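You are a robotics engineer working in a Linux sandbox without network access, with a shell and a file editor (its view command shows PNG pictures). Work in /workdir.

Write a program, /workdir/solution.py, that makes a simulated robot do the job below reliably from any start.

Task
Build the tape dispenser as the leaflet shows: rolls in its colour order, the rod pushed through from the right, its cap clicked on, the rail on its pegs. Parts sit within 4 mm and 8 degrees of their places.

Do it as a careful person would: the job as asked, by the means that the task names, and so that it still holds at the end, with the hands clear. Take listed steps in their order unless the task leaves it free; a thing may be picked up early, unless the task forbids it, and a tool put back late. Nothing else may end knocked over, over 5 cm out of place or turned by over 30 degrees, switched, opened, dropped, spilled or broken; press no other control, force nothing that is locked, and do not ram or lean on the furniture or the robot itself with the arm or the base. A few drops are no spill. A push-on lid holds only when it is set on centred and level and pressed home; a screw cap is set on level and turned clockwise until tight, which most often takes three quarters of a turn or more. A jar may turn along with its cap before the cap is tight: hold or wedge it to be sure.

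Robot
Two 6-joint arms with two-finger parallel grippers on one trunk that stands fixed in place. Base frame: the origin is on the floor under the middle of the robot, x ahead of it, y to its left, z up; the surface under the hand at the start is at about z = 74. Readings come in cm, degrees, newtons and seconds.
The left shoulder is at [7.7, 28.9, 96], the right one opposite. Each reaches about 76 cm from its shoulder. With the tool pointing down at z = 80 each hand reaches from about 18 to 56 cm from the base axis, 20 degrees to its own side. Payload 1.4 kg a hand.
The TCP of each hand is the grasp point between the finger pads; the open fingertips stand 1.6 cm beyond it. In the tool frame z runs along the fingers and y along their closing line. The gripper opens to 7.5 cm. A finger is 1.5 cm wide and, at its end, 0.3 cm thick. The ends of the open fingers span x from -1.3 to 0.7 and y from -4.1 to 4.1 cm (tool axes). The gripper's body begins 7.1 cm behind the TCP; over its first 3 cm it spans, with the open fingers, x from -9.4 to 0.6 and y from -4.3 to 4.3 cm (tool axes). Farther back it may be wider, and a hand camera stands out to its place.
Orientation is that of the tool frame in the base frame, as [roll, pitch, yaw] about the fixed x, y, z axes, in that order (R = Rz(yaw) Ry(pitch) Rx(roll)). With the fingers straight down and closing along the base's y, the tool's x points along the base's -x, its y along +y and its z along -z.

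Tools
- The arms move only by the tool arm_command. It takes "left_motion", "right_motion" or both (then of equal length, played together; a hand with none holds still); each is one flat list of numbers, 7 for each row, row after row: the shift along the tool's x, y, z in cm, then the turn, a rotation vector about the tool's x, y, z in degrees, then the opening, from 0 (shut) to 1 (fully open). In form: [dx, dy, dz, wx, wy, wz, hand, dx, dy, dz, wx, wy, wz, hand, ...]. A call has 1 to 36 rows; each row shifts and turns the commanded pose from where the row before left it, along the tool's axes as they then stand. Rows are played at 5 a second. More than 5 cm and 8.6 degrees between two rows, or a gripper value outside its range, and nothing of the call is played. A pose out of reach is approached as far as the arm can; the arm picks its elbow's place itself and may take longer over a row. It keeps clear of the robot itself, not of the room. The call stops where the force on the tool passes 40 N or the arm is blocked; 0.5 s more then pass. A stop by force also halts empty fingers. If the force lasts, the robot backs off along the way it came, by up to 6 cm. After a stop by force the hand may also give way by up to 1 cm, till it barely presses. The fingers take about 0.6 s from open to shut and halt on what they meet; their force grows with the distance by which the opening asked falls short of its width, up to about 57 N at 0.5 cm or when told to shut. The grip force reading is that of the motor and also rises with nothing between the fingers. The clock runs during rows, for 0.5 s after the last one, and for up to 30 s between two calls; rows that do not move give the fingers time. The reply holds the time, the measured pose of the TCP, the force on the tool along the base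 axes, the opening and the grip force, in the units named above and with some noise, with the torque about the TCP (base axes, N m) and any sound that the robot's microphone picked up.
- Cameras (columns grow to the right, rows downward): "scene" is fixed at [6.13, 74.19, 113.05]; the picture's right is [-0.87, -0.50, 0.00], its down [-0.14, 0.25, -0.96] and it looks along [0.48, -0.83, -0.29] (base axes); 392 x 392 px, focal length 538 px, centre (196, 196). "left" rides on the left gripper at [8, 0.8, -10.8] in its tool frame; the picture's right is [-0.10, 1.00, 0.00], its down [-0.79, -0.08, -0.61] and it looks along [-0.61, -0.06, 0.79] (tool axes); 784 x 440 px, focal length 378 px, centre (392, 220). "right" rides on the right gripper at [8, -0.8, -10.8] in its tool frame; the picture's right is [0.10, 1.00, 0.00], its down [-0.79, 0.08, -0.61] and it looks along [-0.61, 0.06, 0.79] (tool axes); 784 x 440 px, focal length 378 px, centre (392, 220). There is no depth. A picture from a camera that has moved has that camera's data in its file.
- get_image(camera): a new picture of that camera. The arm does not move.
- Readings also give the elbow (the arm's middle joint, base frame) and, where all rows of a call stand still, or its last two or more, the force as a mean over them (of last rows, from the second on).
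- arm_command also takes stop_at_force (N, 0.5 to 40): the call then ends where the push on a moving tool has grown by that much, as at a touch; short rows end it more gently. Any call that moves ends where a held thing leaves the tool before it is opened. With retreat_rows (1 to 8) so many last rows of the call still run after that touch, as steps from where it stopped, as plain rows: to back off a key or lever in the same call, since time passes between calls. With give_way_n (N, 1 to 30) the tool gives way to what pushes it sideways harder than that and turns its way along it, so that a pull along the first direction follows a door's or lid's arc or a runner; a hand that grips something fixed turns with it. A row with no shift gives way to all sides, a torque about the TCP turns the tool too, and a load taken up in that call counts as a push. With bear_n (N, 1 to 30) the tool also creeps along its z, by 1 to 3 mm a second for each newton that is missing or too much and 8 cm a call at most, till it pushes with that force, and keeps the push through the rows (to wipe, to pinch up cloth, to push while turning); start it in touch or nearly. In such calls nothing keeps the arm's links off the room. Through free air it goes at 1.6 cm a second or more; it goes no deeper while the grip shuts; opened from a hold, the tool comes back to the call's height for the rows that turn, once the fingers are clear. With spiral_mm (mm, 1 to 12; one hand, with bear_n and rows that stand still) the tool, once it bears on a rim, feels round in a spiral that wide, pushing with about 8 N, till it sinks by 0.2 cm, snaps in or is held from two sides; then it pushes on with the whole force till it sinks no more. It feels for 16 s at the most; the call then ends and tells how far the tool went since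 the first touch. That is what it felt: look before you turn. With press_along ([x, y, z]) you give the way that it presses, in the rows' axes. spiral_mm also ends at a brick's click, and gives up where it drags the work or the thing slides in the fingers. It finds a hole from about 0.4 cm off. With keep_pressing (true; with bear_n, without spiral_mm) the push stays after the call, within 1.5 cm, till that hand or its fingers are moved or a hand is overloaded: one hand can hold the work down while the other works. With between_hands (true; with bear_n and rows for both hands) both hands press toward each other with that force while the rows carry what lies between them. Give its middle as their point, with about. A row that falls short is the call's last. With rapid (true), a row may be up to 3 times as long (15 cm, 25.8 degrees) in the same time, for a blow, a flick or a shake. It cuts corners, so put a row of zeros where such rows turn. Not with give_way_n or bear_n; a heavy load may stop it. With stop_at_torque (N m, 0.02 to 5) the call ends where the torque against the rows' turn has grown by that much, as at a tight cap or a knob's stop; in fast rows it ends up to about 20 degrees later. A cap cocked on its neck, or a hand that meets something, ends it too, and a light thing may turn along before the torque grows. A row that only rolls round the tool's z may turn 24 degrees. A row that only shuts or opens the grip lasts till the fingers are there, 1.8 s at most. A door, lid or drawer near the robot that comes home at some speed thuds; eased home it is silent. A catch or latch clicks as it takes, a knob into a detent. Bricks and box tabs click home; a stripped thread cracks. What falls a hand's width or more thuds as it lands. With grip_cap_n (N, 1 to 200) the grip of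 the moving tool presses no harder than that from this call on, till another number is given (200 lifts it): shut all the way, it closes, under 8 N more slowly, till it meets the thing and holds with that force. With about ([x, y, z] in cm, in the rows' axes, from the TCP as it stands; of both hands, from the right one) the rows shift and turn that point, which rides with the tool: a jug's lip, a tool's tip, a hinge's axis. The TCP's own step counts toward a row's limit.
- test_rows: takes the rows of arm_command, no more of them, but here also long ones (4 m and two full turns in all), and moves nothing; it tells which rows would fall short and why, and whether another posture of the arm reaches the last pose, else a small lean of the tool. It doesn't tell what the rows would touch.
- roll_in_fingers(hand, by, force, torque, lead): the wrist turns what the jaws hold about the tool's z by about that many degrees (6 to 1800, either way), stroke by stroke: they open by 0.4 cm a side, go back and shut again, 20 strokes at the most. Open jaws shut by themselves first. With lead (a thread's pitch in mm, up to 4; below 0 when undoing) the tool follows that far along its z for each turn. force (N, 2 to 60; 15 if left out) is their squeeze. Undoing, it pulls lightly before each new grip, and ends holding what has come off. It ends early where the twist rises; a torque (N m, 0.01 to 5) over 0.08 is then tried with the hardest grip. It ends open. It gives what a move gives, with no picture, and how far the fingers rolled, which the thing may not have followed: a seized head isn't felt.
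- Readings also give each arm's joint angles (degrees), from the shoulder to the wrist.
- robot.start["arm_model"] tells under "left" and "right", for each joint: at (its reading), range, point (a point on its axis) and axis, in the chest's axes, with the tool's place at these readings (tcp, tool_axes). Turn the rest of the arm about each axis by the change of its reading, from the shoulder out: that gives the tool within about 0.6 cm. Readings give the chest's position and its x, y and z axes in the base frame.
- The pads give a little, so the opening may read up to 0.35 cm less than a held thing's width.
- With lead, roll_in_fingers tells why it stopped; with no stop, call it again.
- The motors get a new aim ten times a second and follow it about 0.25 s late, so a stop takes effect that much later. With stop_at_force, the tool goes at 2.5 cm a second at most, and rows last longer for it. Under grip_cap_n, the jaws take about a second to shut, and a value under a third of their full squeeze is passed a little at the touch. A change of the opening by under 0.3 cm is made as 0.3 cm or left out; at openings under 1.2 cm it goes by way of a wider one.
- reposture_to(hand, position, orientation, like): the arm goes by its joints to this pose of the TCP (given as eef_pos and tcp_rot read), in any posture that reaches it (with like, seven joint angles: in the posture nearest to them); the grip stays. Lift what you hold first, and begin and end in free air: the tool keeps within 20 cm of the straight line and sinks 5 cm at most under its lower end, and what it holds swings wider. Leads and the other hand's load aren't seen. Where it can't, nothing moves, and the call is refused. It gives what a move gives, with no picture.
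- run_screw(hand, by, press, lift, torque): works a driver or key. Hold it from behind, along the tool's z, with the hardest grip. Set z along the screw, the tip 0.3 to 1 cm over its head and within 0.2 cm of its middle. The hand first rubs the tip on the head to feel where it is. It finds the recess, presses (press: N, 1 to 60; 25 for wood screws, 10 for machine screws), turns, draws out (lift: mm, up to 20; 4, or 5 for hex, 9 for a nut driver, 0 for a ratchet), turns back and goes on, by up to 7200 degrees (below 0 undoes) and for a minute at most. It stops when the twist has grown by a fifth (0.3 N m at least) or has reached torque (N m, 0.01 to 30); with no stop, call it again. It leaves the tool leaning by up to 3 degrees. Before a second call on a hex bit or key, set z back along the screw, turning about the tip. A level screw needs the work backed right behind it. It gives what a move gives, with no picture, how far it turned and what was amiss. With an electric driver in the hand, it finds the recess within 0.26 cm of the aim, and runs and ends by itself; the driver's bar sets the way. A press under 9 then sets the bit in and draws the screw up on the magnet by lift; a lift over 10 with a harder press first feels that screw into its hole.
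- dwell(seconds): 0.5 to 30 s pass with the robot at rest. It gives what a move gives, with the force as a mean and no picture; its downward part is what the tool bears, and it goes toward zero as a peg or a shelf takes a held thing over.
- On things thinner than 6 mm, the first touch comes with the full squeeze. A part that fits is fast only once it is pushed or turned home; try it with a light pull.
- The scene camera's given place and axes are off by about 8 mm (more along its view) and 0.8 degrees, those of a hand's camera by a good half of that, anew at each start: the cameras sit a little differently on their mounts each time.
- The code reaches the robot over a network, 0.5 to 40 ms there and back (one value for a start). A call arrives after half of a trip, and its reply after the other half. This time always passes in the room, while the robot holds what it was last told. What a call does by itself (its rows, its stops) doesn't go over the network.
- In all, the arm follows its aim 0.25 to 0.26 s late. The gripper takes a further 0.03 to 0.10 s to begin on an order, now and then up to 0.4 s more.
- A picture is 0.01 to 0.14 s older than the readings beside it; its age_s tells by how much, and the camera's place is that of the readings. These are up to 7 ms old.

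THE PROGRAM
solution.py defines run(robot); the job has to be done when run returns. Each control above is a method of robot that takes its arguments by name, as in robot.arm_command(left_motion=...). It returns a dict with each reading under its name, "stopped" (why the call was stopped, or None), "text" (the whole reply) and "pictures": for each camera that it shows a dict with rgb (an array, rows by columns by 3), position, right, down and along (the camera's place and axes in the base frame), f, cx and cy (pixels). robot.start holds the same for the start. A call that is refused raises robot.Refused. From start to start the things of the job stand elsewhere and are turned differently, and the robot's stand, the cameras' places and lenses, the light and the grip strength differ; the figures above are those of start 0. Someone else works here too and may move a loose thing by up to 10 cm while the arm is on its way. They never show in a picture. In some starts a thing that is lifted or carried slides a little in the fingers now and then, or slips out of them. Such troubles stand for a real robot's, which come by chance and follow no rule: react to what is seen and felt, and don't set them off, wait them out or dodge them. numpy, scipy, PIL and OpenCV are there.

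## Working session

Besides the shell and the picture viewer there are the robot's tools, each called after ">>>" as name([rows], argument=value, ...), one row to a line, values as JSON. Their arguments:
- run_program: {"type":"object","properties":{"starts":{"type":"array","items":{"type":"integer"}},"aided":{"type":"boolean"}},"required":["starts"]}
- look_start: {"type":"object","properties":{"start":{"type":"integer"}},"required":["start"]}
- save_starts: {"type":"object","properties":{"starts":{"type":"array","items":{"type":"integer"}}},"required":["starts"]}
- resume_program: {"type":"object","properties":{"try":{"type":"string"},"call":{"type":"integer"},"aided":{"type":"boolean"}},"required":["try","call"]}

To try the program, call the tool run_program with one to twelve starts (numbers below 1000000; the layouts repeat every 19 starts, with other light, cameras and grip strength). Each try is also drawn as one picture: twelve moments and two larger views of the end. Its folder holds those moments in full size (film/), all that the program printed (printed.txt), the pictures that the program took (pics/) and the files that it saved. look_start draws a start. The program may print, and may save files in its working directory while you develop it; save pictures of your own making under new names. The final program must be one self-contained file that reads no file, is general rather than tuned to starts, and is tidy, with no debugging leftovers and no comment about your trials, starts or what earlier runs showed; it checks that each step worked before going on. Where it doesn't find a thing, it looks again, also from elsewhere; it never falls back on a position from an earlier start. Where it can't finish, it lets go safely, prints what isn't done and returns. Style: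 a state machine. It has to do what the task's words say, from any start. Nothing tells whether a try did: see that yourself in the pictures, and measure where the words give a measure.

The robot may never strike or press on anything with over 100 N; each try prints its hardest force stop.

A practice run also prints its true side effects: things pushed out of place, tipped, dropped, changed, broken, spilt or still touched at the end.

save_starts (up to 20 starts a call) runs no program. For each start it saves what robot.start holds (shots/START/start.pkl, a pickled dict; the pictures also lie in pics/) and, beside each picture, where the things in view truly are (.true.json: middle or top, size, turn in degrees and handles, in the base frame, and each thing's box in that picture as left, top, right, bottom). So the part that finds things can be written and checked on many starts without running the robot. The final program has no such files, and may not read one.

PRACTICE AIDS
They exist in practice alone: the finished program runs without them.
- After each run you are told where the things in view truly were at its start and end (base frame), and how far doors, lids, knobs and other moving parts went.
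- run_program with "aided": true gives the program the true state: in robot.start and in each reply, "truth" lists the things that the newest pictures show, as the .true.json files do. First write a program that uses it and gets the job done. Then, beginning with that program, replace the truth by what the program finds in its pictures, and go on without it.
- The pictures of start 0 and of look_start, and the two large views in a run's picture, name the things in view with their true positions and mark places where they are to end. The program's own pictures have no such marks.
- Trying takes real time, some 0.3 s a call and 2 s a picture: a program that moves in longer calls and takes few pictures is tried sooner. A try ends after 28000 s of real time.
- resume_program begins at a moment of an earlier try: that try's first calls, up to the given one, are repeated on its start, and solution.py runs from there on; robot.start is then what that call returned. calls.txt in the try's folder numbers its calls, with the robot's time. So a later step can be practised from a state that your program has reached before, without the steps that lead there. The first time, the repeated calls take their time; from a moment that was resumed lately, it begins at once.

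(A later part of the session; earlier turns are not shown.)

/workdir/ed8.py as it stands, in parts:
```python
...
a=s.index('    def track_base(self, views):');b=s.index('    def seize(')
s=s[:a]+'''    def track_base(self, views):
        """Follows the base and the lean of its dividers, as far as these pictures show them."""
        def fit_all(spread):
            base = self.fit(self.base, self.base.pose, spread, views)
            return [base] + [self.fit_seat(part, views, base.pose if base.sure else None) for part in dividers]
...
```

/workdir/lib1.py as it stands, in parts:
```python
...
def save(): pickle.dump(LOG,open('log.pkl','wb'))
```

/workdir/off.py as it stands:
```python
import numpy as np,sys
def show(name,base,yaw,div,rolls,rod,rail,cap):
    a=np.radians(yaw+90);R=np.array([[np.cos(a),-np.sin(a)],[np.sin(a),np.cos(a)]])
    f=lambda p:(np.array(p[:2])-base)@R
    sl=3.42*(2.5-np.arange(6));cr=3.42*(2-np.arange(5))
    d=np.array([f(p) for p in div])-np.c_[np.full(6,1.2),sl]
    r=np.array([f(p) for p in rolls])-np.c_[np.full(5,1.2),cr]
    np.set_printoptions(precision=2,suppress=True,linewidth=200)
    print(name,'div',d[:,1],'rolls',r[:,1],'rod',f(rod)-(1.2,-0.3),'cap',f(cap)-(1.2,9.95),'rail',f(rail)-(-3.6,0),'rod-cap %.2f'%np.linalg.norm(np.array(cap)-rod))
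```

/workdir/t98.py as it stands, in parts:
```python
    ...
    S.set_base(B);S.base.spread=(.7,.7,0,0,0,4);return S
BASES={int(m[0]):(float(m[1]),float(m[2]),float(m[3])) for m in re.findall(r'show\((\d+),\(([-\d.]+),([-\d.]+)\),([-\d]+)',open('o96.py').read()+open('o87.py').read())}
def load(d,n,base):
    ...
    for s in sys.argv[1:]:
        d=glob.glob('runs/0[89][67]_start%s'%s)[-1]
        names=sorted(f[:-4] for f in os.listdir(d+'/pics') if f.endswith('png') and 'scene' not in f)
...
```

>>> run_program(starts=[172,173,174,175,176,177,178,179,180,181,182,183])

```text
start 172: the program ran to its end; ended at 999 s after 605 calls; force stops 0; side effects: none; picture: runs/098_start172/film.png
truly, at the start (base frame, cm): dispenser base middle [38.3, -3.0, 76.8], turned 150.0 degrees; divider middle [40.3, 35.0, 78.5], turned -91.0 degrees; divider middle [40.3, 31.0, 78.5], turned -91.0 degrees; divider middle [40.2, 27.0, 78.5], turned -91.0 degrees; divider middle [40.2, 23.0, 78.5], turned -91.0 degrees; divider middle [40.1, 19.0, 78.5], turned -91.0 degrees; divider middle [40.1, 15.0, 78.5], turned -91.0 degrees; washi tape middle [25.9, -30.5, 77.2], turned 178.0 degrees; washi tape middle [25.8, -41.7, 77.2], turned 178.0 degrees; washi tape middle [26.1, -19.3, 77.2], turned 178.0 degrees; washi tape middle [25.9, -36.1, 77.2], turned 178.0 degrees; washi tape middle [26.0, -24.9, 77.2], turned 178.0 degrees; dispenser rod middle [43.9, -30.3, 76.2], turned -95.0 degrees; front rail middle [23.3, -1.8, 76.3], turned -91.0 degrees; end cap middle [27.1, 19.2, 76.2], turned -91.0 degrees; blue project board middle [31.8, -3.4, 75.1], turned -91.0 degrees
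truly, at the end (base frame, cm): dispenser base middle [33.3, 1.9, 76.8], turned -96.0 degrees; divider middle [35.3, 10.2, 80.0], turned 85.0 degrees; divider middle [35.0, 6.9, 80.0], turned -95.0 degrees; divider middle [34.7, 3.5, 80.0], turned -95.0 degrees; divider middle [34.4, 0.1, 80.0], turned -96.0 degrees; divider middle [34.1, -3.3, 80.0], turned -95.0 degrees; divider middle [33.7, -6.6, 80.0], turned -95.0 degrees; washi tape middle [35.1, 8.6, 79.8], turned -6.0 degrees; washi tape middle [34.8, 5.1, 79.8], turned -6.0 degrees; washi tape middle [34.5, 2.0, 79.8], turned -6.0 degrees; washi tape middle [34.2, -1.4, 79.8], turned -6.0 degrees; washi tape middle [33.9, -4.8, 79.8], turned -6.0 degrees; dispenser rod middle [34.6, 1.4, 79.8], turned -5.0 degrees; front rail middle [29.7, 2.2, 79.0], turned -96.0 degrees; end cap middle [35.6, 11.6, 79.8], turned -5.0 degrees; blue project board middle [31.8, -3.3, 75.1], turned -91.0 degrees
The dispenser is built.

start 173: the program ran to its end; ended at 1125 s after 626 calls; force stops 0; side effects: none; picture: runs/098_start173/film.png
truly, at the start (base frame, cm): dispenser base middle [42.4, 16.4, 76.8], turned -110.0 degrees; divider middle [40.0, 52.1, 78.5], turned -90.0 degrees; divider middle [40.0, 48.1, 78.5], turned -90.0 degrees; divider middle [40.0, 44.1, 78.5], turned -90.0 degrees; divider middle [40.0, 40.1, 78.5], turned -90.0 degrees; divider middle [40.0, 36.1, 78.5], turned -90.0 degrees; divider middle [40.0, 32.1, 78.5], turned -90.0 degrees; washi tape middle [26.4, -13.6, 77.2], turned -180.0 degrees; washi tape middle [26.4, -24.8, 77.2], turned -180.0 degrees; washi tape middle [26.4, -2.4, 77.2], turned -180.0 degrees; washi tape middle [26.4, -19.2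, 77.2], turned -180.0 degrees; washi tape middle [26.4, -8.0, 77.2], turned -180.0 degrees; dispenser rod middle [44.4, -13.1, 76.2], turned -98.0 degrees; front rail middle [26.1, 11.8, 76.3], turned 60.0 degrees; end cap middle [27.0, 36.1, 76.2], turned -90.0 degrees; blue project board middle [32.0, 13.6, 75.1], turned -90.0 degrees
truly, at the end (base frame, cm): dispenser base middle [36.7, 2.9, 76.8], turned -94.0 degrees; divider middle [38.5, 11.3, 80.0], turned 86.0 degrees; divider middle [38.2, 7.8, 80.0], turned 86.0 degrees; divider middle [38.1, 4.5, 80.0], turned 86.0 degrees; divider middle [37.8, 1.1, 80.0], turned 86.0 degrees; divider middle [37.5, -2.3, 80.0], turned 86.0 degrees; divider middle [37.3, -5.7, 80.0], turned 86.0 degrees; washi tape middle [38.4, 9.3, 79.8], turned -4.0 degrees; washi tape middle [38.2, 6.2, 79.8], turned 176.0 degrees; washi tape middle [37.9, 3.0, 79.8], turned -4.0 degrees; washi tape middle [37.7, -0.4, 79.8], turned -4.0 degrees; washi tape middle [37.4, -3.8, 79.8], turned 176.0 degrees; dispenser rod middle [37.9, 2.4, 79.8], turned -4.0 degrees; front rail middle [33.2, 3.1, 79.0], turned -94.0 degrees; end cap middle [38.6, 12.7, 79.8], turned -4.0 degrees; blue project board middle [32.0, 13.7, 75.1], turned -90.0 degrees
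place_base: the base is not where it was
The dispenser is built.

start 174: the program ran to its end; ended at 1135 s after 695 calls; force stops 0; side effects: none; picture: runs/098_start174/film.png
truly, at the start (base frame, cm): dispenser base middle [36.9, -11.3, 76.8], turned -90.0 degrees; divider middle [41.7, 36.0, 78.5], turned -90.0 degrees; divider middle [41.6, 32.0, 78.5], turned -90.0 degrees; divider middle [41.6, 28.0, 78.5], turned -90.0 degrees; divider middle [41.6, 24.0, 78.5], turned -90.0 degrees; divider middle [41.6, 20.0, 78.5], turned -90.0 degrees; divider middle [41.5, 16.0, 78.5], turned -90.0 degrees; washi tape middle [27.7, -29.6, 77.2], turned 175.0 degrees; washi tape middle [27.6, -40.8, 77.2], turned 175.0 degrees; washi tape middle [27.8, -18.4, 77.2], turned 175.0 degrees; washi tape middle [27.7, -35.2, 77.2], turned 175.0 degrees; washi tape middle [27.7, -24.0, 77.2], turned 175.0 degrees; dispenser rod middle [45.7, -29.3, 76.2], turned -92.0 degrees; front rail middle [24.0, 4.9, 76.3], turned -59.0 degrees; end cap middle [28.6, 20.0, 76.2], turned -90.0 degrees; blue project board middle [33.4, -2.5, 75.1], turned -90.0 degrees
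truly, at the end (base frame, cm): dispenser base middle [37.6, 3.3, 76.8], turned -95.0 degrees; divider middle [39.5, 11.6, 80.0], turned 85.0 degrees; divider middle [39.2, 8.3, 80.0], turned 85.0 degrees; divider middle [39.0, 4.9, 80.0], turned -95.0 degrees; divider middle [38.7, 1.5, 80.0], turned -95.0 degrees; divider middle [38.4, -1.9, 80.0], turned -94.0 degrees; divider middle [38.1, -5.3, 80.0], turned -95.0 degrees; washi tape middle [39.4, 10.0, 79.8], turned -5.0 degrees; washi tape middle [39.1, 6.6, 79.8], turned 175.0 degrees; washi tape middle [38.8, 3.4, 79.8], turned -5.0 degrees; washi tape middle [38.6, 0.0, 79.8], turned 175.0 degrees; washi tape middle [38.3, -3.4, 79.8], turned 175.0 degrees; dispenser rod middle [38.9, 2.8, 79.8], turned -4.0 degrees; front rail middle [34.1, 3.6, 79.0], turned -95.0 degrees; end cap middle [39.6, 13.0, 79.8], turned -4.0 degrees; folded teal t-shirt middle [49.5, -63.2, 77.1], turned -89.0 degrees
The dispenser is built.

start 175: the program ran to its end; ended at 1030 s after 572 calls; force stops 0; side effects: none; picture: runs/098_start175/film.png
truly, at the start (base frame, cm): dispenser base middle [53.1, 7.2, 76.8], turned 103.0 degrees; divider middle [49.4, 46.9, 78.5], turned -90.0 degrees; divider middle [49.4, 42.9, 78.5], turned -90.0 degrees; divider middle [49.5, 38.9, 78.5], turned -90.0 degrees; divider middle [49.5, 34.9, 78.5], turned -90.0 degrees; divider middle [49.5, 30.9, 78.5], turned -90.0 degrees; divider middle [49.6, 26.9, 78.5], turned -90.0 degrees; washi tape middle [36.4, -18.9, 77.2], turned 178.0 degrees; washi tape middle [36.5, -30.1, 77.2], turned 178.0 degrees; washi tape middle [36.4, -7.7, 77.2], turned 178.0 degrees; washi tape middle [36.5, -24.5,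 77.2], turned 178.0 degrees; washi tape middle [36.4, -13.3, 77.2], turned 178.0 degrees; dispenser rod middle [54.4, -18.3, 76.2], turned -98.0 degrees; front rail middle [35.0, 18.8, 76.3], turned -69.0 degrees; end cap middle [36.5, 30.8, 76.2], turned -90.0 degrees; blue project board middle [41.7, 8.3, 75.1], turned -90.0 degrees
truly, at the end (base frame, cm): dispenser base middle [27.8, 3.9, 76.8], turned -94.0 degrees; divider middle [29.5, 12.3, 80.0], turned 86.0 degrees; divider middle [29.3, 9.0, 80.0], turned 87.0 degrees; divider middle [29.1, 5.6, 80.0], turned 86.0 degrees; divider middle [28.9, 2.1, 80.0], turned 86.0 degrees; divider middle [28.7, -1.2, 80.0], turned -94.0 degrees; divider middle [28.5, -4.7, 80.0], turned -94.0 degrees; washi tape middle [29.4, 10.7, 79.8], turned 176.0 degrees; washi tape middle [29.2, 7.4, 79.8], turned 176.0 degrees; washi tape middle [29.0, 4.1, 79.8], turned -4.0 degrees; washi tape middle [28.8, 0.3, 79.8], turned -4.0 degrees; washi tape middle [28.6, -2.7, 79.8], turned -4.0 degrees; dispenser rod middle [29.1, 3.4, 79.8], turned -4.0 degrees; front rail middle [24.2, 4.1, 79.0], turned -94.0 degrees; end cap middle [29.8, 13.7, 79.8], turned -3.0 degrees; blue project board middle [41.8, 8.4, 75.1], turned -90.0 degrees
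The dispenser is built.

start 176: the program ran to its end; ended at 1008 s after 591 calls; force stops 0; side effects: none; picture: runs/098_start176/film.png
truly, at the start (base frame, cm): dispenser base middle [49.4, 2.8, 76.8], turned -178.0 degrees; divider middle [49.0, 33.1, 78.5], turned -89.0 degrees; divider middle [49.1, 29.1, 78.5], turned -89.0 degrees; divider middle [49.2, 25.1, 78.5], turned -89.0 degrees; divider middle [49.2, 21.1, 78.5], turned -89.0 degrees; divider middle [49.3, 17.1, 78.5], turned -89.0 degrees; divider middle [49.4, 13.1, 78.5], turned -89.0 degrees; washi tape middle [36.8, -32.9, 77.2], turned -175.0 degrees; washi tape middle [37.0, -44.0, 77.2], turned -175.0 degrees; washi tape middle [36.6, -21.7, 77.2], turned -175.0 degrees; washi tape middle [36.9, -38.4, 77.2], turned -175.0 degrees; washi tape middle [36.7, -27.3, 77.2], turned -175.0 degrees; dispenser rod middle [54.8, -32.0, 76.2], turned -94.0 degrees; front rail middle [32.9, -9.7, 76.3], turned -89.0 degrees; end cap middle [36.3, 16.8, 76.2], turned -89.0 degrees; blue project board middle [41.7, -5.5, 75.1], turned -89.0 degrees
truly, at the end (base frame, cm): dispenser base middle [31.0, 2.0, 76.8], turned -93.0 degrees; divider middle [32.7, 10.4, 80.0], turned 87.0 degrees; divider middle [32.5, 7.0, 80.0], turned -93.0 degrees; divider middle [32.3, 3.6, 80.0], turned -93.0 degrees; divider middle [32.1, 0.3, 80.0], turned -93.0 degrees; divider middle [31.9, -3.2, 80.0], turned -93.0 degrees; divider middle [31.7, -6.6, 80.0], turned -93.0 degrees; washi tape middle [32.6, 8.6, 79.8], turned -3.0 degrees; washi tape middle [32.3, 5.4, 79.8], turned 177.0 degrees; washi tape middle [32.1, 2.1, 79.8], turned -3.0 degrees; washi tape middle [32.0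, -1.2, 79.8], turned 177.0 degrees; washi tape middle [31.7, -4.7, 79.8], turned 177.0 degrees; dispenser rod middle [32.3, 1.5, 79.8], turned -3.0 degrees; front rail middle [27.3, 2.2, 79.0], turned -93.0 degrees; end cap middle [32.9, 11.7, 79.8], turned -3.0 degrees; blue project board middle [41.8, -5.4, 75.1], turned -89.0 degrees
The dispenser is built.

start 177: the program ran to its end; ended at 1039 s after 598 calls; force stops 0; side effects: none; picture: runs/098_start177/film.png
truly, at the start (base frame, cm): dispenser base middle [37.6, 14.1, 76.8], turned -144.0 degrees; divider middle [41.4, 46.6, 78.5], turned -90.0 degrees; divider middle [41.3, 42.6, 78.5], turned -90.0 degrees; divider middle [41.3, 38.6, 78.5], turned -90.0 degrees; divider middle [41.3, 34.6, 78.5], turned -90.0 degrees; divider middle [41.2, 30.6, 78.5], turned -90.0 degrees; divider middle [41.2, 26.6, 78.5], turned -90.0 degrees; washi tape middle [27.3, -19.0, 77.2], turned -178.0 degrees; washi tape middle [27.2, -30.2, 77.2], turned -178.0 degrees; washi tape middle [27.4, -7.8, 77.2], turned -178.0 degrees; washi tape middle [27.3, -24.6, 77.2], turned -178.0 degrees; washi tape middle [27.4, -13.4, 77.2], turned -178.0 degrees; dispenser rod middle [45.3, -18.6, 76.2], turned -93.0 degrees; front rail middle [22.9, 21.2, 76.3], turned -99.0 degrees; end cap middle [28.2, 30.7, 76.2], turned -90.0 degrees; blue project board middle [33.0, 8.2, 75.1], turned -90.0 degrees
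truly, at the end (base frame, cm): dispenser base middle [38.3, 2.0, 76.8], turned -95.0 degrees; divider middle [40.2, 10.3, 80.0], turned 85.0 degrees; divider middle [39.9, 6.9, 80.0], turned 85.0 degrees; divider middle [39.7, 3.6, 80.0], turned 85.0 degrees; divider middle [39.4, 0.2, 80.0], turned 85.0 degrees; divider middle [39.1, -3.2, 80.0], turned -95.0 degrees; divider middle [38.8, -6.6, 80.0], turned -95.0 degrees; washi tape middle [40.1, 8.6, 79.8], turned -5.0 degrees; washi tape middle [39.8, 5.4, 79.8], turned -5.0 degrees; washi tape middle [39.6, 2.1, 79.8], turned -5.0 degrees; washi tape middle [39.3, -1.3, 79.8], turned -5.0 degrees; washi tape middle [38.9, -4.7, 79.8], turned -5.0 degrees; dispenser rod middle [39.6, 1.4, 79.8], turned -5.0 degrees; front rail middle [34.8, 2.3, 79.0], turned -95.0 degrees; end cap middle [40.4, 11.6, 79.8], turned -5.0 degrees; folded teal t-shirt middle [49.5, -53.2, 77.1], turned -89.0 degrees
The dispenser is built.

start 178: the program ran to its end; ended at 928 s after 541 calls; force stops 0; side effects: none; picture: runs/098_start178/film.png
truly, at the start (base frame, cm): dispenser base middle [38.0, -2.9, 76.8], turned -90.0 degrees; divider middle [40.5, 34.1, 78.5], turned -90.0 degrees; divider middle [40.5, 30.1, 78.5], turned -90.0 degrees; divider middle [40.6, 26.1, 78.5], turned -90.0 degrees; divider middle [40.6, 22.1, 78.5], turned -90.0 degrees; divider middle [40.6, 18.1, 78.5], turned -90.0 degrees; divider middle [40.6, 14.1, 78.5], turned -90.0 degrees; washi tape middle [27.4, -31.7, 77.2], turned -180.0 degrees; washi tape middle [27.4, -42.9, 77.2], turned -180.0 degrees; washi tape middle [27.3, -20.5, 77.2], turned -180.0 degrees; washi tape middle [27.4, -37.3, 77.2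], turned -180.0 degrees; washi tape middle [27.3, -26.1, 77.2], turned -180.0 degrees; dispenser rod middle [45.4, -31.1, 76.2], turned -91.0 degrees; front rail middle [29.2, -2.7, 76.3], turned 92.0 degrees; end cap middle [27.6, 18.0, 76.2], turned -90.0 degrees; blue project board middle [32.7, -4.5, 75.1], turned -90.0 degrees
truly, at the end (base frame, cm): dispenser base middle [30.5, 1.9, 76.8], turned -94.0 degrees; divider middle [32.4, 10.3, 80.0], turned 86.0 degrees; divider middle [32.1, 6.9, 80.0], turned -94.0 degrees; divider middle [31.8, 3.6, 80.0], turned -94.0 degrees; divider middle [31.6, 0.2, 80.0], turned -94.0 degrees; divider middle [31.3, -3.2, 80.0], turned -94.0 degrees; divider middle [31.1, -6.6, 80.0], turned -94.0 degrees; washi tape middle [32.2, 8.8, 79.8], turned -4.0 degrees; washi tape middle [32.0, 5.4, 79.8], turned -4.0 degrees; washi tape middle [31.7, 2.1, 79.8], turned 176.0 degrees; washi tape middle [31.4, -1.4, 79.8], turned 176.0 degrees; washi tape middle [31.2, -4.9, 79.8], turned -4.0 degrees; dispenser rod middle [31.7, 1.4, 79.8], turned -4.0 degrees; front rail middle [26.9, 2.2, 79.0], turned 86.0 degrees; end cap middle [32.5, 11.6, 79.8], turned -4.0 degrees; blue project board middle [32.7, -4.4, 75.1], turned -90.0 degrees
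The dispenser is built.

start 179: the program ran to its end; ended at 987 s after 560 calls; force stops 0; side effects: none; picture: runs/098_start179/film.png
truly, at the start (base frame, cm): dispenser base middle [34.9, 4.6, 76.8], turned 97.0 degrees; divider middle [39.3, 38.8, 78.5], turned -88.0 degrees; divider middle [39.4, 34.8, 78.5], turned -88.0 degrees; divider middle [39.5, 30.8, 78.5], turned -88.0 degrees; divider middle [39.6, 26.8, 78.5], turned -88.0 degrees; divider middle [39.7, 22.8, 78.5], turned -88.0 degrees; divider middle [39.8, 18.8, 78.5], turned -88.0 degrees; washi tape middle [27.5, -27.2, 77.2], turned -177.0 degrees; washi tape middle [27.8, -38.4, 77.2], turned -177.0 degrees; washi tape middle [27.2, -16.0, 77.2], turned -177.0 degrees; washi tape middle [27.7, -32.8, 77.2], turned -177.0 degrees; washi tape middle [27.4, -21.6, 77.2], turned -177.0 degrees; dispenser rod middle [45.5, -26.2, 76.2], turned -90.0 degrees; front rail middle [21.7, 11.1, 76.3], turned 61.0 degrees; end cap middle [26.7, 22.5, 76.2], turned -89.0 degrees; blue project board middle [32.3, 0.1, 75.1], turned -88.0 degrees
truly, at the end (base frame, cm): dispenser base middle [33.7, 2.8, 76.8], turned -92.0 degrees; divider middle [35.3, 11.1, 80.0], turned 88.0 degrees; divider middle [35.2, 7.8, 80.0], turned 88.0 degrees; divider middle [35.1, 4.5, 80.0], turned -92.0 degrees; divider middle [34.9, 1.1, 80.0], turned -92.0 degrees; divider middle [34.8, -2.3, 80.0], turned -92.0 degrees; divider middle [34.6, -5.7, 80.0], turned -92.0 degrees; washi tape middle [35.2, 9.5, 79.8], turned -2.0 degrees; washi tape middle [35.1, 6.3, 79.8], turned -2.0 degrees; washi tape middle [35.0, 2.8, 79.8], turned 178.0 degrees; washi tape middle [34.8,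 -0.4, 79.8], turned -2.0 degrees; washi tape middle [34.7, -3.8, 79.8], turned 178.0 degrees; dispenser rod middle [35.1, 2.5, 79.8], turned -3.0 degrees; front rail middle [30.1, 2.9, 79.0], turned 88.0 degrees; end cap middle [35.5, 12.7, 79.8], turned -3.0 degrees; folded teal t-shirt middle [49.5, -63.2, 77.1], turned -89.0 degrees
The dispenser is built.

start 180: the program ran to its end; ended at 1012 s after 605 calls; force stops 0; side effects: none; picture: runs/098_start180/film.png
truly, at the start (base frame, cm): dispenser base middle [44.4, 1.4, 76.8], turned -131.0 degrees; divider middle [45.8, 38.9, 78.5], turned -89.0 degrees; divider middle [45.8, 34.9, 78.5], turned -89.0 degrees; divider middle [45.8, 30.9, 78.5], turned -89.0 degrees; divider middle [45.9, 26.9, 78.5], turned -89.0 degrees; divider middle [45.9, 22.9, 78.5], turned -89.0 degrees; divider middle [46.0, 18.9, 78.5], turned -89.0 degrees; washi tape middle [32.9, -27.0, 77.2], turned -180.0 degrees; washi tape middle [33.1, -38.2, 77.2], turned -180.0 degrees; washi tape middle [32.8, -15.8, 77.2], turned -180.0 degrees; washi tape middle [33.0, -32.6, 77.2], turned -180.0 degrees; washi tape middle [32.9, -21.4, 77.2], turned -180.0 degrees; dispenser rod middle [50.9, -26.3, 76.2], turned -93.0 degrees; front rail middle [27.4, 3.7, 76.3], turned 122.0 degrees; end cap middle [32.9, 22.7, 76.2], turned -89.0 degrees; blue project board middle [38.2, 0.3, 75.1], turned -89.0 degrees
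truly, at the end (base frame, cm): dispenser base middle [32.4, 2.5, 76.8], turned -94.0 degrees; divider middle [34.2, 10.7, 80.0], turned 86.0 degrees; divider middle [34.0, 7.5, 80.0], turned 86.0 degrees; divider middle [33.8, 4.1, 80.0], turned 86.0 degrees; divider middle [33.5, 0.7, 80.0], turned -94.0 degrees; divider middle [33.2, -2.6, 80.0], turned -94.0 degrees; divider middle [32.9, -6.1, 80.0], turned -94.0 degrees; washi tape middle [34.1, 9.1, 79.8], turned 176.0 degrees; washi tape middle [33.9, 5.9, 79.8], turned -4.0 degrees; washi tape middle [33.6, 2.6, 79.8], turned -4.0 degrees; washi tape middle [33.3, -0.8, 79.8], turned -4.0 degrees; washi tape middle [33.1, -4.2, 79.8], turned -4.0 degrees; dispenser rod middle [33.7, 1.9, 79.8], turned -5.0 degrees; front rail middle [28.8, 2.8, 79.0], turned 85.0 degrees; end cap middle [34.4, 12.1, 79.8], turned -4.0 degrees; folded teal t-shirt middle [54.6, -58.2, 77.1], turned -89.0 degrees
The dispenser is built.

start 181: the program ran to its end; ended at 966 s after 568 calls; force stops 0; side effects: none; picture: runs/098_start181/film.png
truly, at the start (base frame, cm): dispenser base middle [47.5, 2.9, 76.8], turned 99.0 degrees; divider middle [44.1, 39.9, 78.5], turned -90.0 degrees; divider middle [44.1, 35.9, 78.5], turned -90.0 degrees; divider middle [44.1, 31.9, 78.5], turned -90.0 degrees; divider middle [44.1, 27.9, 78.5], turned -90.0 degrees; divider middle [44.1, 23.9, 78.5], turned -90.0 degrees; divider middle [44.1, 19.9, 78.5], turned -90.0 degrees; washi tape middle [30.7, -25.9, 77.2], turned 179.0 degrees; washi tape middle [30.7, -37.1, 77.2], turned 179.0 degrees; washi tape middle [30.7, -14.7, 77.2], turned 179.0 degrees; washi tape middle [30.7, -31.5, 77.2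], turned 179.0 degrees; washi tape middle [30.7, -20.3, 77.2], turned 179.0 degrees; dispenser rod middle [48.7, -25.3, 76.2], turned -98.0 degrees; front rail middle [29.7, -7.5, 76.3], turned -11.0 degrees; end cap middle [31.1, 23.8, 76.2], turned -90.0 degrees; blue project board middle [36.1, 1.3, 75.1], turned -90.0 degrees
truly, at the end (base frame, cm): dispenser base middle [32.0, 2.3, 76.8], turned -95.0 degrees; divider middle [34.0, 10.6, 80.0], turned 85.0 degrees; divider middle [33.7, 7.3, 80.0], turned 85.0 degrees; divider middle [33.4, 4.0, 80.0], turned -95.0 degrees; divider middle [33.1, 0.5, 80.0], turned -95.0 degrees; divider middle [32.8, -2.8, 80.0], turned -95.0 degrees; divider middle [32.5, -6.2, 80.0], turned -95.0 degrees; washi tape middle [33.8, 9.1, 79.8], turned -5.0 degrees; washi tape middle [33.5, 5.7, 79.8], turned -5.0 degrees; washi tape middle [33.2, 2.4, 79.8], turned -5.0 degrees; washi tape middle [32.9, -1.0, 79.8], turned -5.0 degrees; washi tape middle [32.6, -4.4, 79.8], turned -5.0 degrees; dispenser rod middle [33.3, 1.7, 79.8], turned -5.0 degrees; front rail middle [28.4, 2.6, 79.0], turned -95.0 degrees; end cap middle [34.2, 12.0, 79.8], turned -5.0 degrees; folded teal t-shirt middle [54.5, -58.2, 77.1], turned -89.0 degrees
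The dispenser is built.

start 182: the program ran to its end; ended at 921 s after 551 calls; force stops 0; side effects: none; picture: runs/098_start182/film.png
truly, at the start (base frame, cm): dispenser base middle [38.6, 6.0, 76.8], turned -90.0 degrees; divider middle [41.3, 43.0, 78.5], turned -90.0 degrees; divider middle [41.3, 39.0, 78.5], turned -90.0 degrees; divider middle [41.3, 35.0, 78.5], turned -90.0 degrees; divider middle [41.3, 31.0, 78.5], turned -90.0 degrees; divider middle [41.3, 27.0, 78.5], turned -90.0 degrees; divider middle [41.3, 23.0, 78.5], turned -90.0 degrees; washi tape middle [27.8, -22.7, 77.2], turned -180.0 degrees; washi tape middle [27.7, -33.9, 77.2], turned -180.0 degrees; washi tape middle [27.8, -11.5, 77.2], turned -180.0 degrees; washi tape middle [27.8, -28.3, 77.2], turned -180.0 degrees; washi tape middle [27.8, -17.1, 77.2], turned -180.0 degrees; dispenser rod middle [45.8, -22.2, 76.2], turned -91.0 degrees; front rail middle [23.0, 17.5, 76.3], turned -81.0 degrees; end cap middle [28.3, 27.0, 76.2], turned -90.0 degrees; blue project board middle [33.3, 4.5, 75.1], turned -90.0 degrees
truly, at the end (base frame, cm): dispenser base middle [33.1, 3.7, 76.8], turned -95.0 degrees; divider middle [35.0, 12.0, 80.0], turned 85.0 degrees; divider middle [34.7, 8.7, 80.0], turned 86.0 degrees; divider middle [34.5, 5.3, 80.0], turned 86.0 degrees; divider middle [34.2, 1.9, 80.0], turned -95.0 degrees; divider middle [33.9, -1.5, 80.0], turned -94.0 degrees; divider middle [33.6, -4.9, 80.0], turned -95.0 degrees; washi tape middle [34.8, 10.3, 79.8], turned -5.0 degrees; washi tape middle [34.6, 7.1, 79.8], turned -5.0 degrees; washi tape middle [34.3, 3.8, 79.8], turned -4.0 degrees; washi tape middle [34.0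, 0.4, 79.8], turned 176.0 degrees; washi tape middle [33.8, -3.0, 79.8], turned 175.0 degrees; dispenser rod middle [34.4, 3.3, 79.8], turned -5.0 degrees; front rail middle [29.5, 4.0, 79.0], turned -95.0 degrees; end cap middle [35.2, 13.5, 79.8], turned -5.0 degrees; folded teal t-shirt middle [49.6, -53.2, 77.1], turned -89.0 degrees
The dispenser is built.

start 183: the program ran to its end; ended at 908 s after 532 calls; force stops 0; side effects: none; picture: runs/098_start183/film.png
truly, at the start (base frame, cm): dispenser base middle [37.3, 4.8, 76.8], turned -23.0 degrees; divider middle [40.2, 38.1, 78.5], turned -90.0 degrees; divider middle [40.2, 34.1, 78.5], turned -90.0 degrees; divider middle [40.2, 30.1, 78.5], turned -90.0 degrees; divider middle [40.2, 26.1, 78.5], turned -90.0 degrees; divider middle [40.3, 22.1, 78.5], turned -90.0 degrees; divider middle [40.3, 18.1, 78.5], turned -90.0 degrees; washi tape middle [27.1, -27.7, 77.2], turned -178.0 degrees; washi tape middle [27.1, -38.9, 77.2], turned -178.0 degrees; washi tape middle [27.0, -16.5, 77.2], turned -178.0 degrees; washi tape middle [27.1, -33.3, 77.2], turned -178.0 degrees; washi tape middle [27.0, -22.1, 77.2], turned -178.0 degrees; dispenser rod middle [45.1, -27.1, 76.2], turned -93.0 degrees; end cap middle [27.3, 22.0, 76.2], turned -90.0 degrees; blue project board middle [32.4, -0.5, 75.1], turned -90.0 degrees; tape dispenser leaflet middle [64.2, -1.7, 87.3], turned -93.0 degrees
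truly, at the end (base frame, cm): dispenser base middle [32.5, 2.8, 76.8], turned -94.0 degrees; divider middle [34.3, 11.2, 80.0], turned 86.0 degrees; divider middle [34.0, 7.9, 80.0], turned -94.0 degrees; divider middle [33.8, 4.5, 80.0], turned -94.0 degrees; divider middle [33.5, 1.1, 80.0], turned -93.0 degrees; divider middle [33.4, -2.4, 80.0], turned -93.0 degrees; divider middle [33.2, -5.6, 80.0], turned -94.0 degrees; washi tape middle [34.1, 9.6, 79.8], turned -4.0 degrees; washi tape middle [33.9, 6.3, 79.8], turned -4.0 degrees; washi tape middle [33.7, 2.9, 79.8], turned -4.0 degrees; washi tape middle [33.5, -0.4, 79.8], turned -4.0 degrees; washi tape middle [33.2, -3.9, 79.8], turned -4.0 degrees; dispenser rod middle [33.7, 2.3, 79.8], turned -1.0 degrees; front rail middle [28.9, 3.1, 79.0], turned -93.0 degrees; end cap middle [34.2, 12.6, 79.8], turned 124.0 degrees; folded teal t-shirt middle [49.6, -63.2, 77.1], turned -89.0 degrees
The dispenser is built.
```

```bash
cd /workdir && cat > o98.py <<'EOF'
from off import show
show(172,(33.3,1.9),-96,[(35.3,10.2),(35,6.9),(34.7,3.5),(34.4,.1),(34.1,-3.3),(33.7,-6.6)],[(35.1,8.6),(34.8,5.1),(34.5,2),(34.2,-1.4),(33.9,-4.8)],(34.6,1.4),(29.7,2.2),(35.6,11.6))
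show(173,(36.7,2.9),-94,[(38.5,11.3),(38.2,7.8),(38.1,4.5),(37.8,1.1),(37.5,-2.3),(37.3,-5.7)],[(38.4,9.3),(38.2,6.2),(37.9,3),(37.7,-.4),(37.4,-3.8)],(37.9,2.4),(33.2,3.1),(38.6,12.7))
show(174,(37.6,3.3),-95,[(39.5,11.6),(39.2,8.3),(39,4.9),(38.7,1.5),(38.4,-1.9),(38.1,-5.3)],[(39.4,10),(39.1,6.6),(38.8,3.4),(38.6,0),(38.3,-3.4)],(38.9,2.8),(34.1,3.6),(39.6,13))
show(175,(27.8,3.9),-94,[(29.5,12.3),(29.3,9),(29.1,5.6),(28.9,2.1),(28.7,-1.2),(28.5,-4.7)],[(29.4,10.7),(29.2,7.4),(29,4.1),(28.8,.3),(28.6,-2.7)],(29.1,3.4),(24.2,4.1),(29.8,13.7))
show(176,(31,2),-93,[(32.7,10.4),(32.5,7),(32.3,3.6),(32.1,.3),(31.9,-3.2),(31.7,-6.6)],[(32.6,8.6),(32.3,5.4),(32.1,2.1),(32,-1.2),(31.7,-4.7)],(32.3,1.5),(27.3,2.2),(32.9,11.7))
show(177,(38.3,2),-95,[(40.2,10.3),(39.9,6.9),(39.7,3.6),(39.4,.2),(39.1,-3.2),(38.8,-6.6)],[(40.1,8.6),(39.8,5.4),(39.6,2.1),(39.3,-1.3),(38.9,-4.7)],(39.6,1.4),(34.8,2.3),(40.4,11.6))
show(178,(30.5,1.9),-94,[(32.4,10.3),(32.1,6.9),(31.8,3.6),(31.6,.2),(31.3,-3.2),(31.1,-6.6)],[(32.2,8.8),(32,5.4),(31.7,2.1),(31.4,-1.4),(31.2,-4.9)],(31.7,1.4),(26.9,2.2),(32.5,11.6))
show(179,(33.7,2.8),-92,[(35.3,11.1),(35.2,7.8),(35.1,4.5),(34.9,1.1),(34.8,-2.3),(34.6,-5.7)],[(35.2,9.5),(35.1,6.3),(35,2.8),(34.8,-.4),(34.7,-3.8)],(35.1,2.5),(30.1,2.9),(35.5,12.7))
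show(180,(32.4,2.5),-94,[(34.2,10.7),(34,7.5),(33.8,4.1),(33.5,.7),(33.2,-2.6),(32.9,-6.1)],[(34.1,9.1),(33.9,5.9),(33.6,2.6),(33.3,-.8),(33.1,-4.2)],(33.7,1.9),(28.8,2.8),(34.4,12.1))
show(181,(32,2.3),-95,[(34,10.6),(33.7,7.3),(33.4,4),(33.1,.5),(32.8,-2.8),(32.5,-6.2)],[(33.8,9.1),(33.5,5.7),(33.2,2.4),(32.9,-1),(32.6,-4.4)],(33.3,1.7),(28.4,2.6),(34.2,12))
show(182,(33.1,3.7),-95,[(35,12),(34.7,8.7),(34.5,5.3),(34.2,1.9),(33.9,-1.5),(33.6,-4.9)],[(34.8,10.3),(34.6,7.1),(34.3,3.8),(34,.4),(33.8,-3)],(34.4,3.3),(29.5,4),(35.2,13.5))
show(183,(32.5,2.8),-94,[(34.3,11.2),(34,7.9),(33.8,4.5),(33.5,1.1),(33.4,-2.4),(33.2,-5.6)],[(34.1,9.6),(33.9,6.3),(33.7,2.9),(33.5,-.4),(33.2,-3.9)],(33.7,2.3),(28.9,3.1),(34.2,12.6))
EOF
python3 o98.py | sed 's/ \+/ /g;s/0\./\./g'; sed -i "s/open('o87.py').read()/open('o87.py').read()+open('o98.py').read()/; s#runs/0\[89\]\[67\]_start#runs/0[89][678]_start#" t98.py; python3 t98.py 172 173 174 175 176 177 178 179 180 181 182 183 | sed 's/ n[0-9]*//g;s/0\./\./g'; python3 - <<'EOF'
from PIL import Image,ImageDraw
import glob,os
W=Image.new('RGB',(1500,1000))
for i,d in enumerate(sorted(glob.glob('/workdir/runs/098_*'))):
    f=sorted(glob.glob(d+'/pics/*_left.png')+glob.glob(d+'/pics/*_right.png'))[-1]
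    im=Image.open(f).convert('RGB').crop((160,0,660,250)).rotate(180);ImageDraw.Draw(im).text((5,5),d[-3:],fill='yellow');W.paste(im,(500*(i%3),250*(i//3)))
W.save('/workdir/v/a.png')
EOF
```

```text
172 div [-.09 .02 .03 .03 .04 .14] rolls [ .01 -.08 .22 .23 .24] rod [ .15 -.06] cap [ .07 -.06] rail [-.01 -.08] rod-cap 1.25
173 div [-.04 -.14 -.02 -.01 -. .01] rolls [-.34 -.02 .18 .2 .21] rod [ .03 -.12] cap [ .01 -.04] rail [ .09 -.04] rod-cap 1.32
174 div [-.12 -.01 .01 .01 .02 .03] rolls [-.01 -. .2 .22 .23] rod [ .14 -.08] cap [-.05 -.11] rail [ .09 -.01] rod-cap 1.22
175 div [-.05 .06 .08 -.01 .11 .02] rolls [ .06 .17 .28 -.1 .31] rod [ .13 -.11] cap [ .11 -.03] rail [-.01 -.05] rod-cap 1.32
176 div [-.07 -.06 -.04 .07 -.02 -. ] rolls [-.17 .04 .16 .28 .19] rod [ .12 -.13] cap [ .19 -.16] rail [-.11 .01] rod-cap 1.22
177 div [-.12 -.11 .01 .01 .02 .03] rolls [-.11 .1 .21 .22 .22] rod [ .15 -.18] cap [ .06 -.2 ] rail [ .09 -.01] rod-cap 1.23
178 div [-.04 -.03 .08 .09 .1 .11] rolls [.16 .18 .28 .19 .11] rod [ .03 -.12] cap [ .12 -.13] rail [-.01 .05] rod-cap 1.23
179 div [-.2 -.08 .04 .05 .07 .09] rolls [-.09 .13 .05 .26 .28] rod [.21 .05] cap [.25 .01] rail [-. -.03] rod-cap 1.21
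180 div [-.24 -.03 -.02 -.01 .1 .01] rolls [-.14 .08 .18 .19 .21] rod [ .14 -.21] cap [ .13 -.23] rail [-.01 .05] rod-cap 1.22
181 div [-.11 -. .11 .01 .12 .13] rolls [.09 .1 .2 .21 .22] rod [ .15 -.18] cap [ .15 -.1 ] rail [-.01 -.01] rod-cap 1.34
182 div [-.12 -.01 .01 .01 .02 .03] rolls [-.12 .1 .2 .21 .23] rod [.13 .01] cap [ .04 -. ] rail [-.01 -.01] rod-cap 1.23
183 div [-.04 .06 .08 .08 .01 .22] rolls [.06 .17 .18 .3 .21] rod [ .03 -.12] cap [-.19 -.06] rail [-.01 .05] rod-cap 1.31
172 654_left pin(-.04 -.02 .02 a0 s1.00) yel(.02 -.13 .02 a0 s1.00) gre(.02 .20 -.01 a0 s.93) blu(.03 .21 -.00 a0 s.91) pur(.04 .23 -.01 a0 s.98) rod(.03 -.02 .02 a1 s1.00) cap(.08 -.14 .02 a0 s.90) rai(-.02 -.03 .08 a1 s.94)
173 676_left pin(.02 -.25 .02 a0 s.98) yel(-.00 .05 .05 a0 s.95) gre(-.02 .22 .01 a0 s1.00) blu(.00 .20 -.02 a0 s.96) pur(-.01 .17 -.02 a0 s1.00) rod(.02 -.00 .01 a0 s1.00) cap(-.03 -.05 -.03 a0 s1.00) rai(.03 -.04 .11 a0 s.98)
174 747_left pin(-.04 -.01 .02 a0 s.94) yel(-.02 .04 .04 a0 s.89) gre(-.06 .21 .02 a0 s1.00) blu(.02 .20 -.01 a0 s.89) pur(-.03 .23 .02 a0 s1.00) rod(.01 -.06 .01 a0 s1.00) cap(-.02 -.15 -.03 a0 s1.00) rai(-.02 .01 .11 a0 s.98)
175 620_left pin(-.04 .01 .05 a1 s.97) yel(-.00 .07 .02 a1 s.89) gre(.04 .21 .00 a0 s.98) blu(-.01 -.17 .02 a0 s.60) pur(.01 .17 -.01 a0 s1.00) rod(.03 .01 .02 a1 s1.00) cap(.11 -.14 .03 a0 s1.00) rai(-.01 -.01 .03 a1 s.91)
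176 638_left pin(-.00 -.13 .03 a0 s1.00) yel(-.05 .18 .04 a0 s1.00) gre(-.05 .23 .02 a1 s.84) blu(.03 .23 -.00 a0 s.87) pur(-.03 .20 -.00 a1 s1.00) rod(.03 -.03 .02 a1 s.75) cap(.10 -.17 .04 a0 s1.00) rai(-.02 .05 .14 a0 s.99)
177 646_left pin(-.04 -.10 .02 a0 s1.00) yel(-.06 .15 .04 a0 s1.00) gre(.02 .22 -.00 a0 s.98) blu(.02 .22 -.01 a0 s.91) pur(-.05 .22 -.01 a0 s1.00) rod(.02 -.07 .02 a1 s1.00) cap(.04 -.16 -.00 a0 s1.00) rai(-.02 -.02 .07 a1 s.96)
178 588_left pin(-.00 .06 .06 a0 s1.00) yel(.01 .10 .05 a1 s.93) gre(.00 .24 -.00 a0 s.96) blu(.02 .20 .02 a0 s.89) pur(.07 .11 -.01 a0 s1.00) rod(.03 -.03 .02 a1 s.96) cap(.03 -.15 -.00 a0 s1.00) rai(-.00 -.05 .08 a0 s.94)
179 609_left pin(-.01 -.00 .06 a0 s1.00) yel(-.03 .13 .06 a0 s1.00) gre(.02 .02 -.00 a0 s.90) blu(.00 .22 -.01 a0 s.77) pur(-.03 .19 .00 a0 s1.00) rod(.04 .06 .02 a1 s1.00) cap(.12 -.06 .06 a0 s1.00) rai(-.00 -.02 .10 a0 s.98)
180 653_left pin(-.04 .00 .05 a0 s1.00) yel(.01 .10 .05 a1 s.86) gre(-.03 .22 .04 a1 s.79) blu(.04 .22 -.01 a0 s.89) pur(-.00 .24 .03 a0 s1.00) rod(.02 -.10 .02 a1 s.88) cap(.10 -.21 .03 a0 s1.00) rai(.02 .01 .12 a0 s.97)
181 616_left pin(-.03 .02 .04 a0 s1.00) yel(-.02 .18 .04 a0 s1.00) gre(-.01 .21 .03 a1 s.93) blu(.03 .18 -.00 a0 s.79) pur(.07 .22 -.01 a0 s.94) rod(.02 -.07 .02 a1 s1.00) cap(.13 -.19 .05 a0 s1.00) rai(-.01 -.02 .09 a0 s.94)
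182 599_left pin(-.03 -.11 .03 a0 s.98) yel(-.04 .06 .09 a1 s.92) gre(-.06 .22 .04 a1 s.96) blu(-.02 .21 .00 a0 s.89) pur(-.01 .22 .03 a0 s1.00) rod(.04 .04 .01 a0 s1.00) cap(.10 -.05 .06 a0 s1.00) rai(-.01 .04 .22 a2 s.95)
183 580_left pin(.26 -.03 .18 a0 s1.00) yel(.25 .19 .17 a0 s1.00) gre(.23 .15 .14 a0 s.91) blu(.27 .23 .14 a0 s.92) pur(.23 .00 .15 a0 s1.00) rod(.14 .09 .06 a2 s.96) cap(.16 -.18 .07 a0 s1.00) rai(-.22 -.08 -.11 a1 s.80)
```

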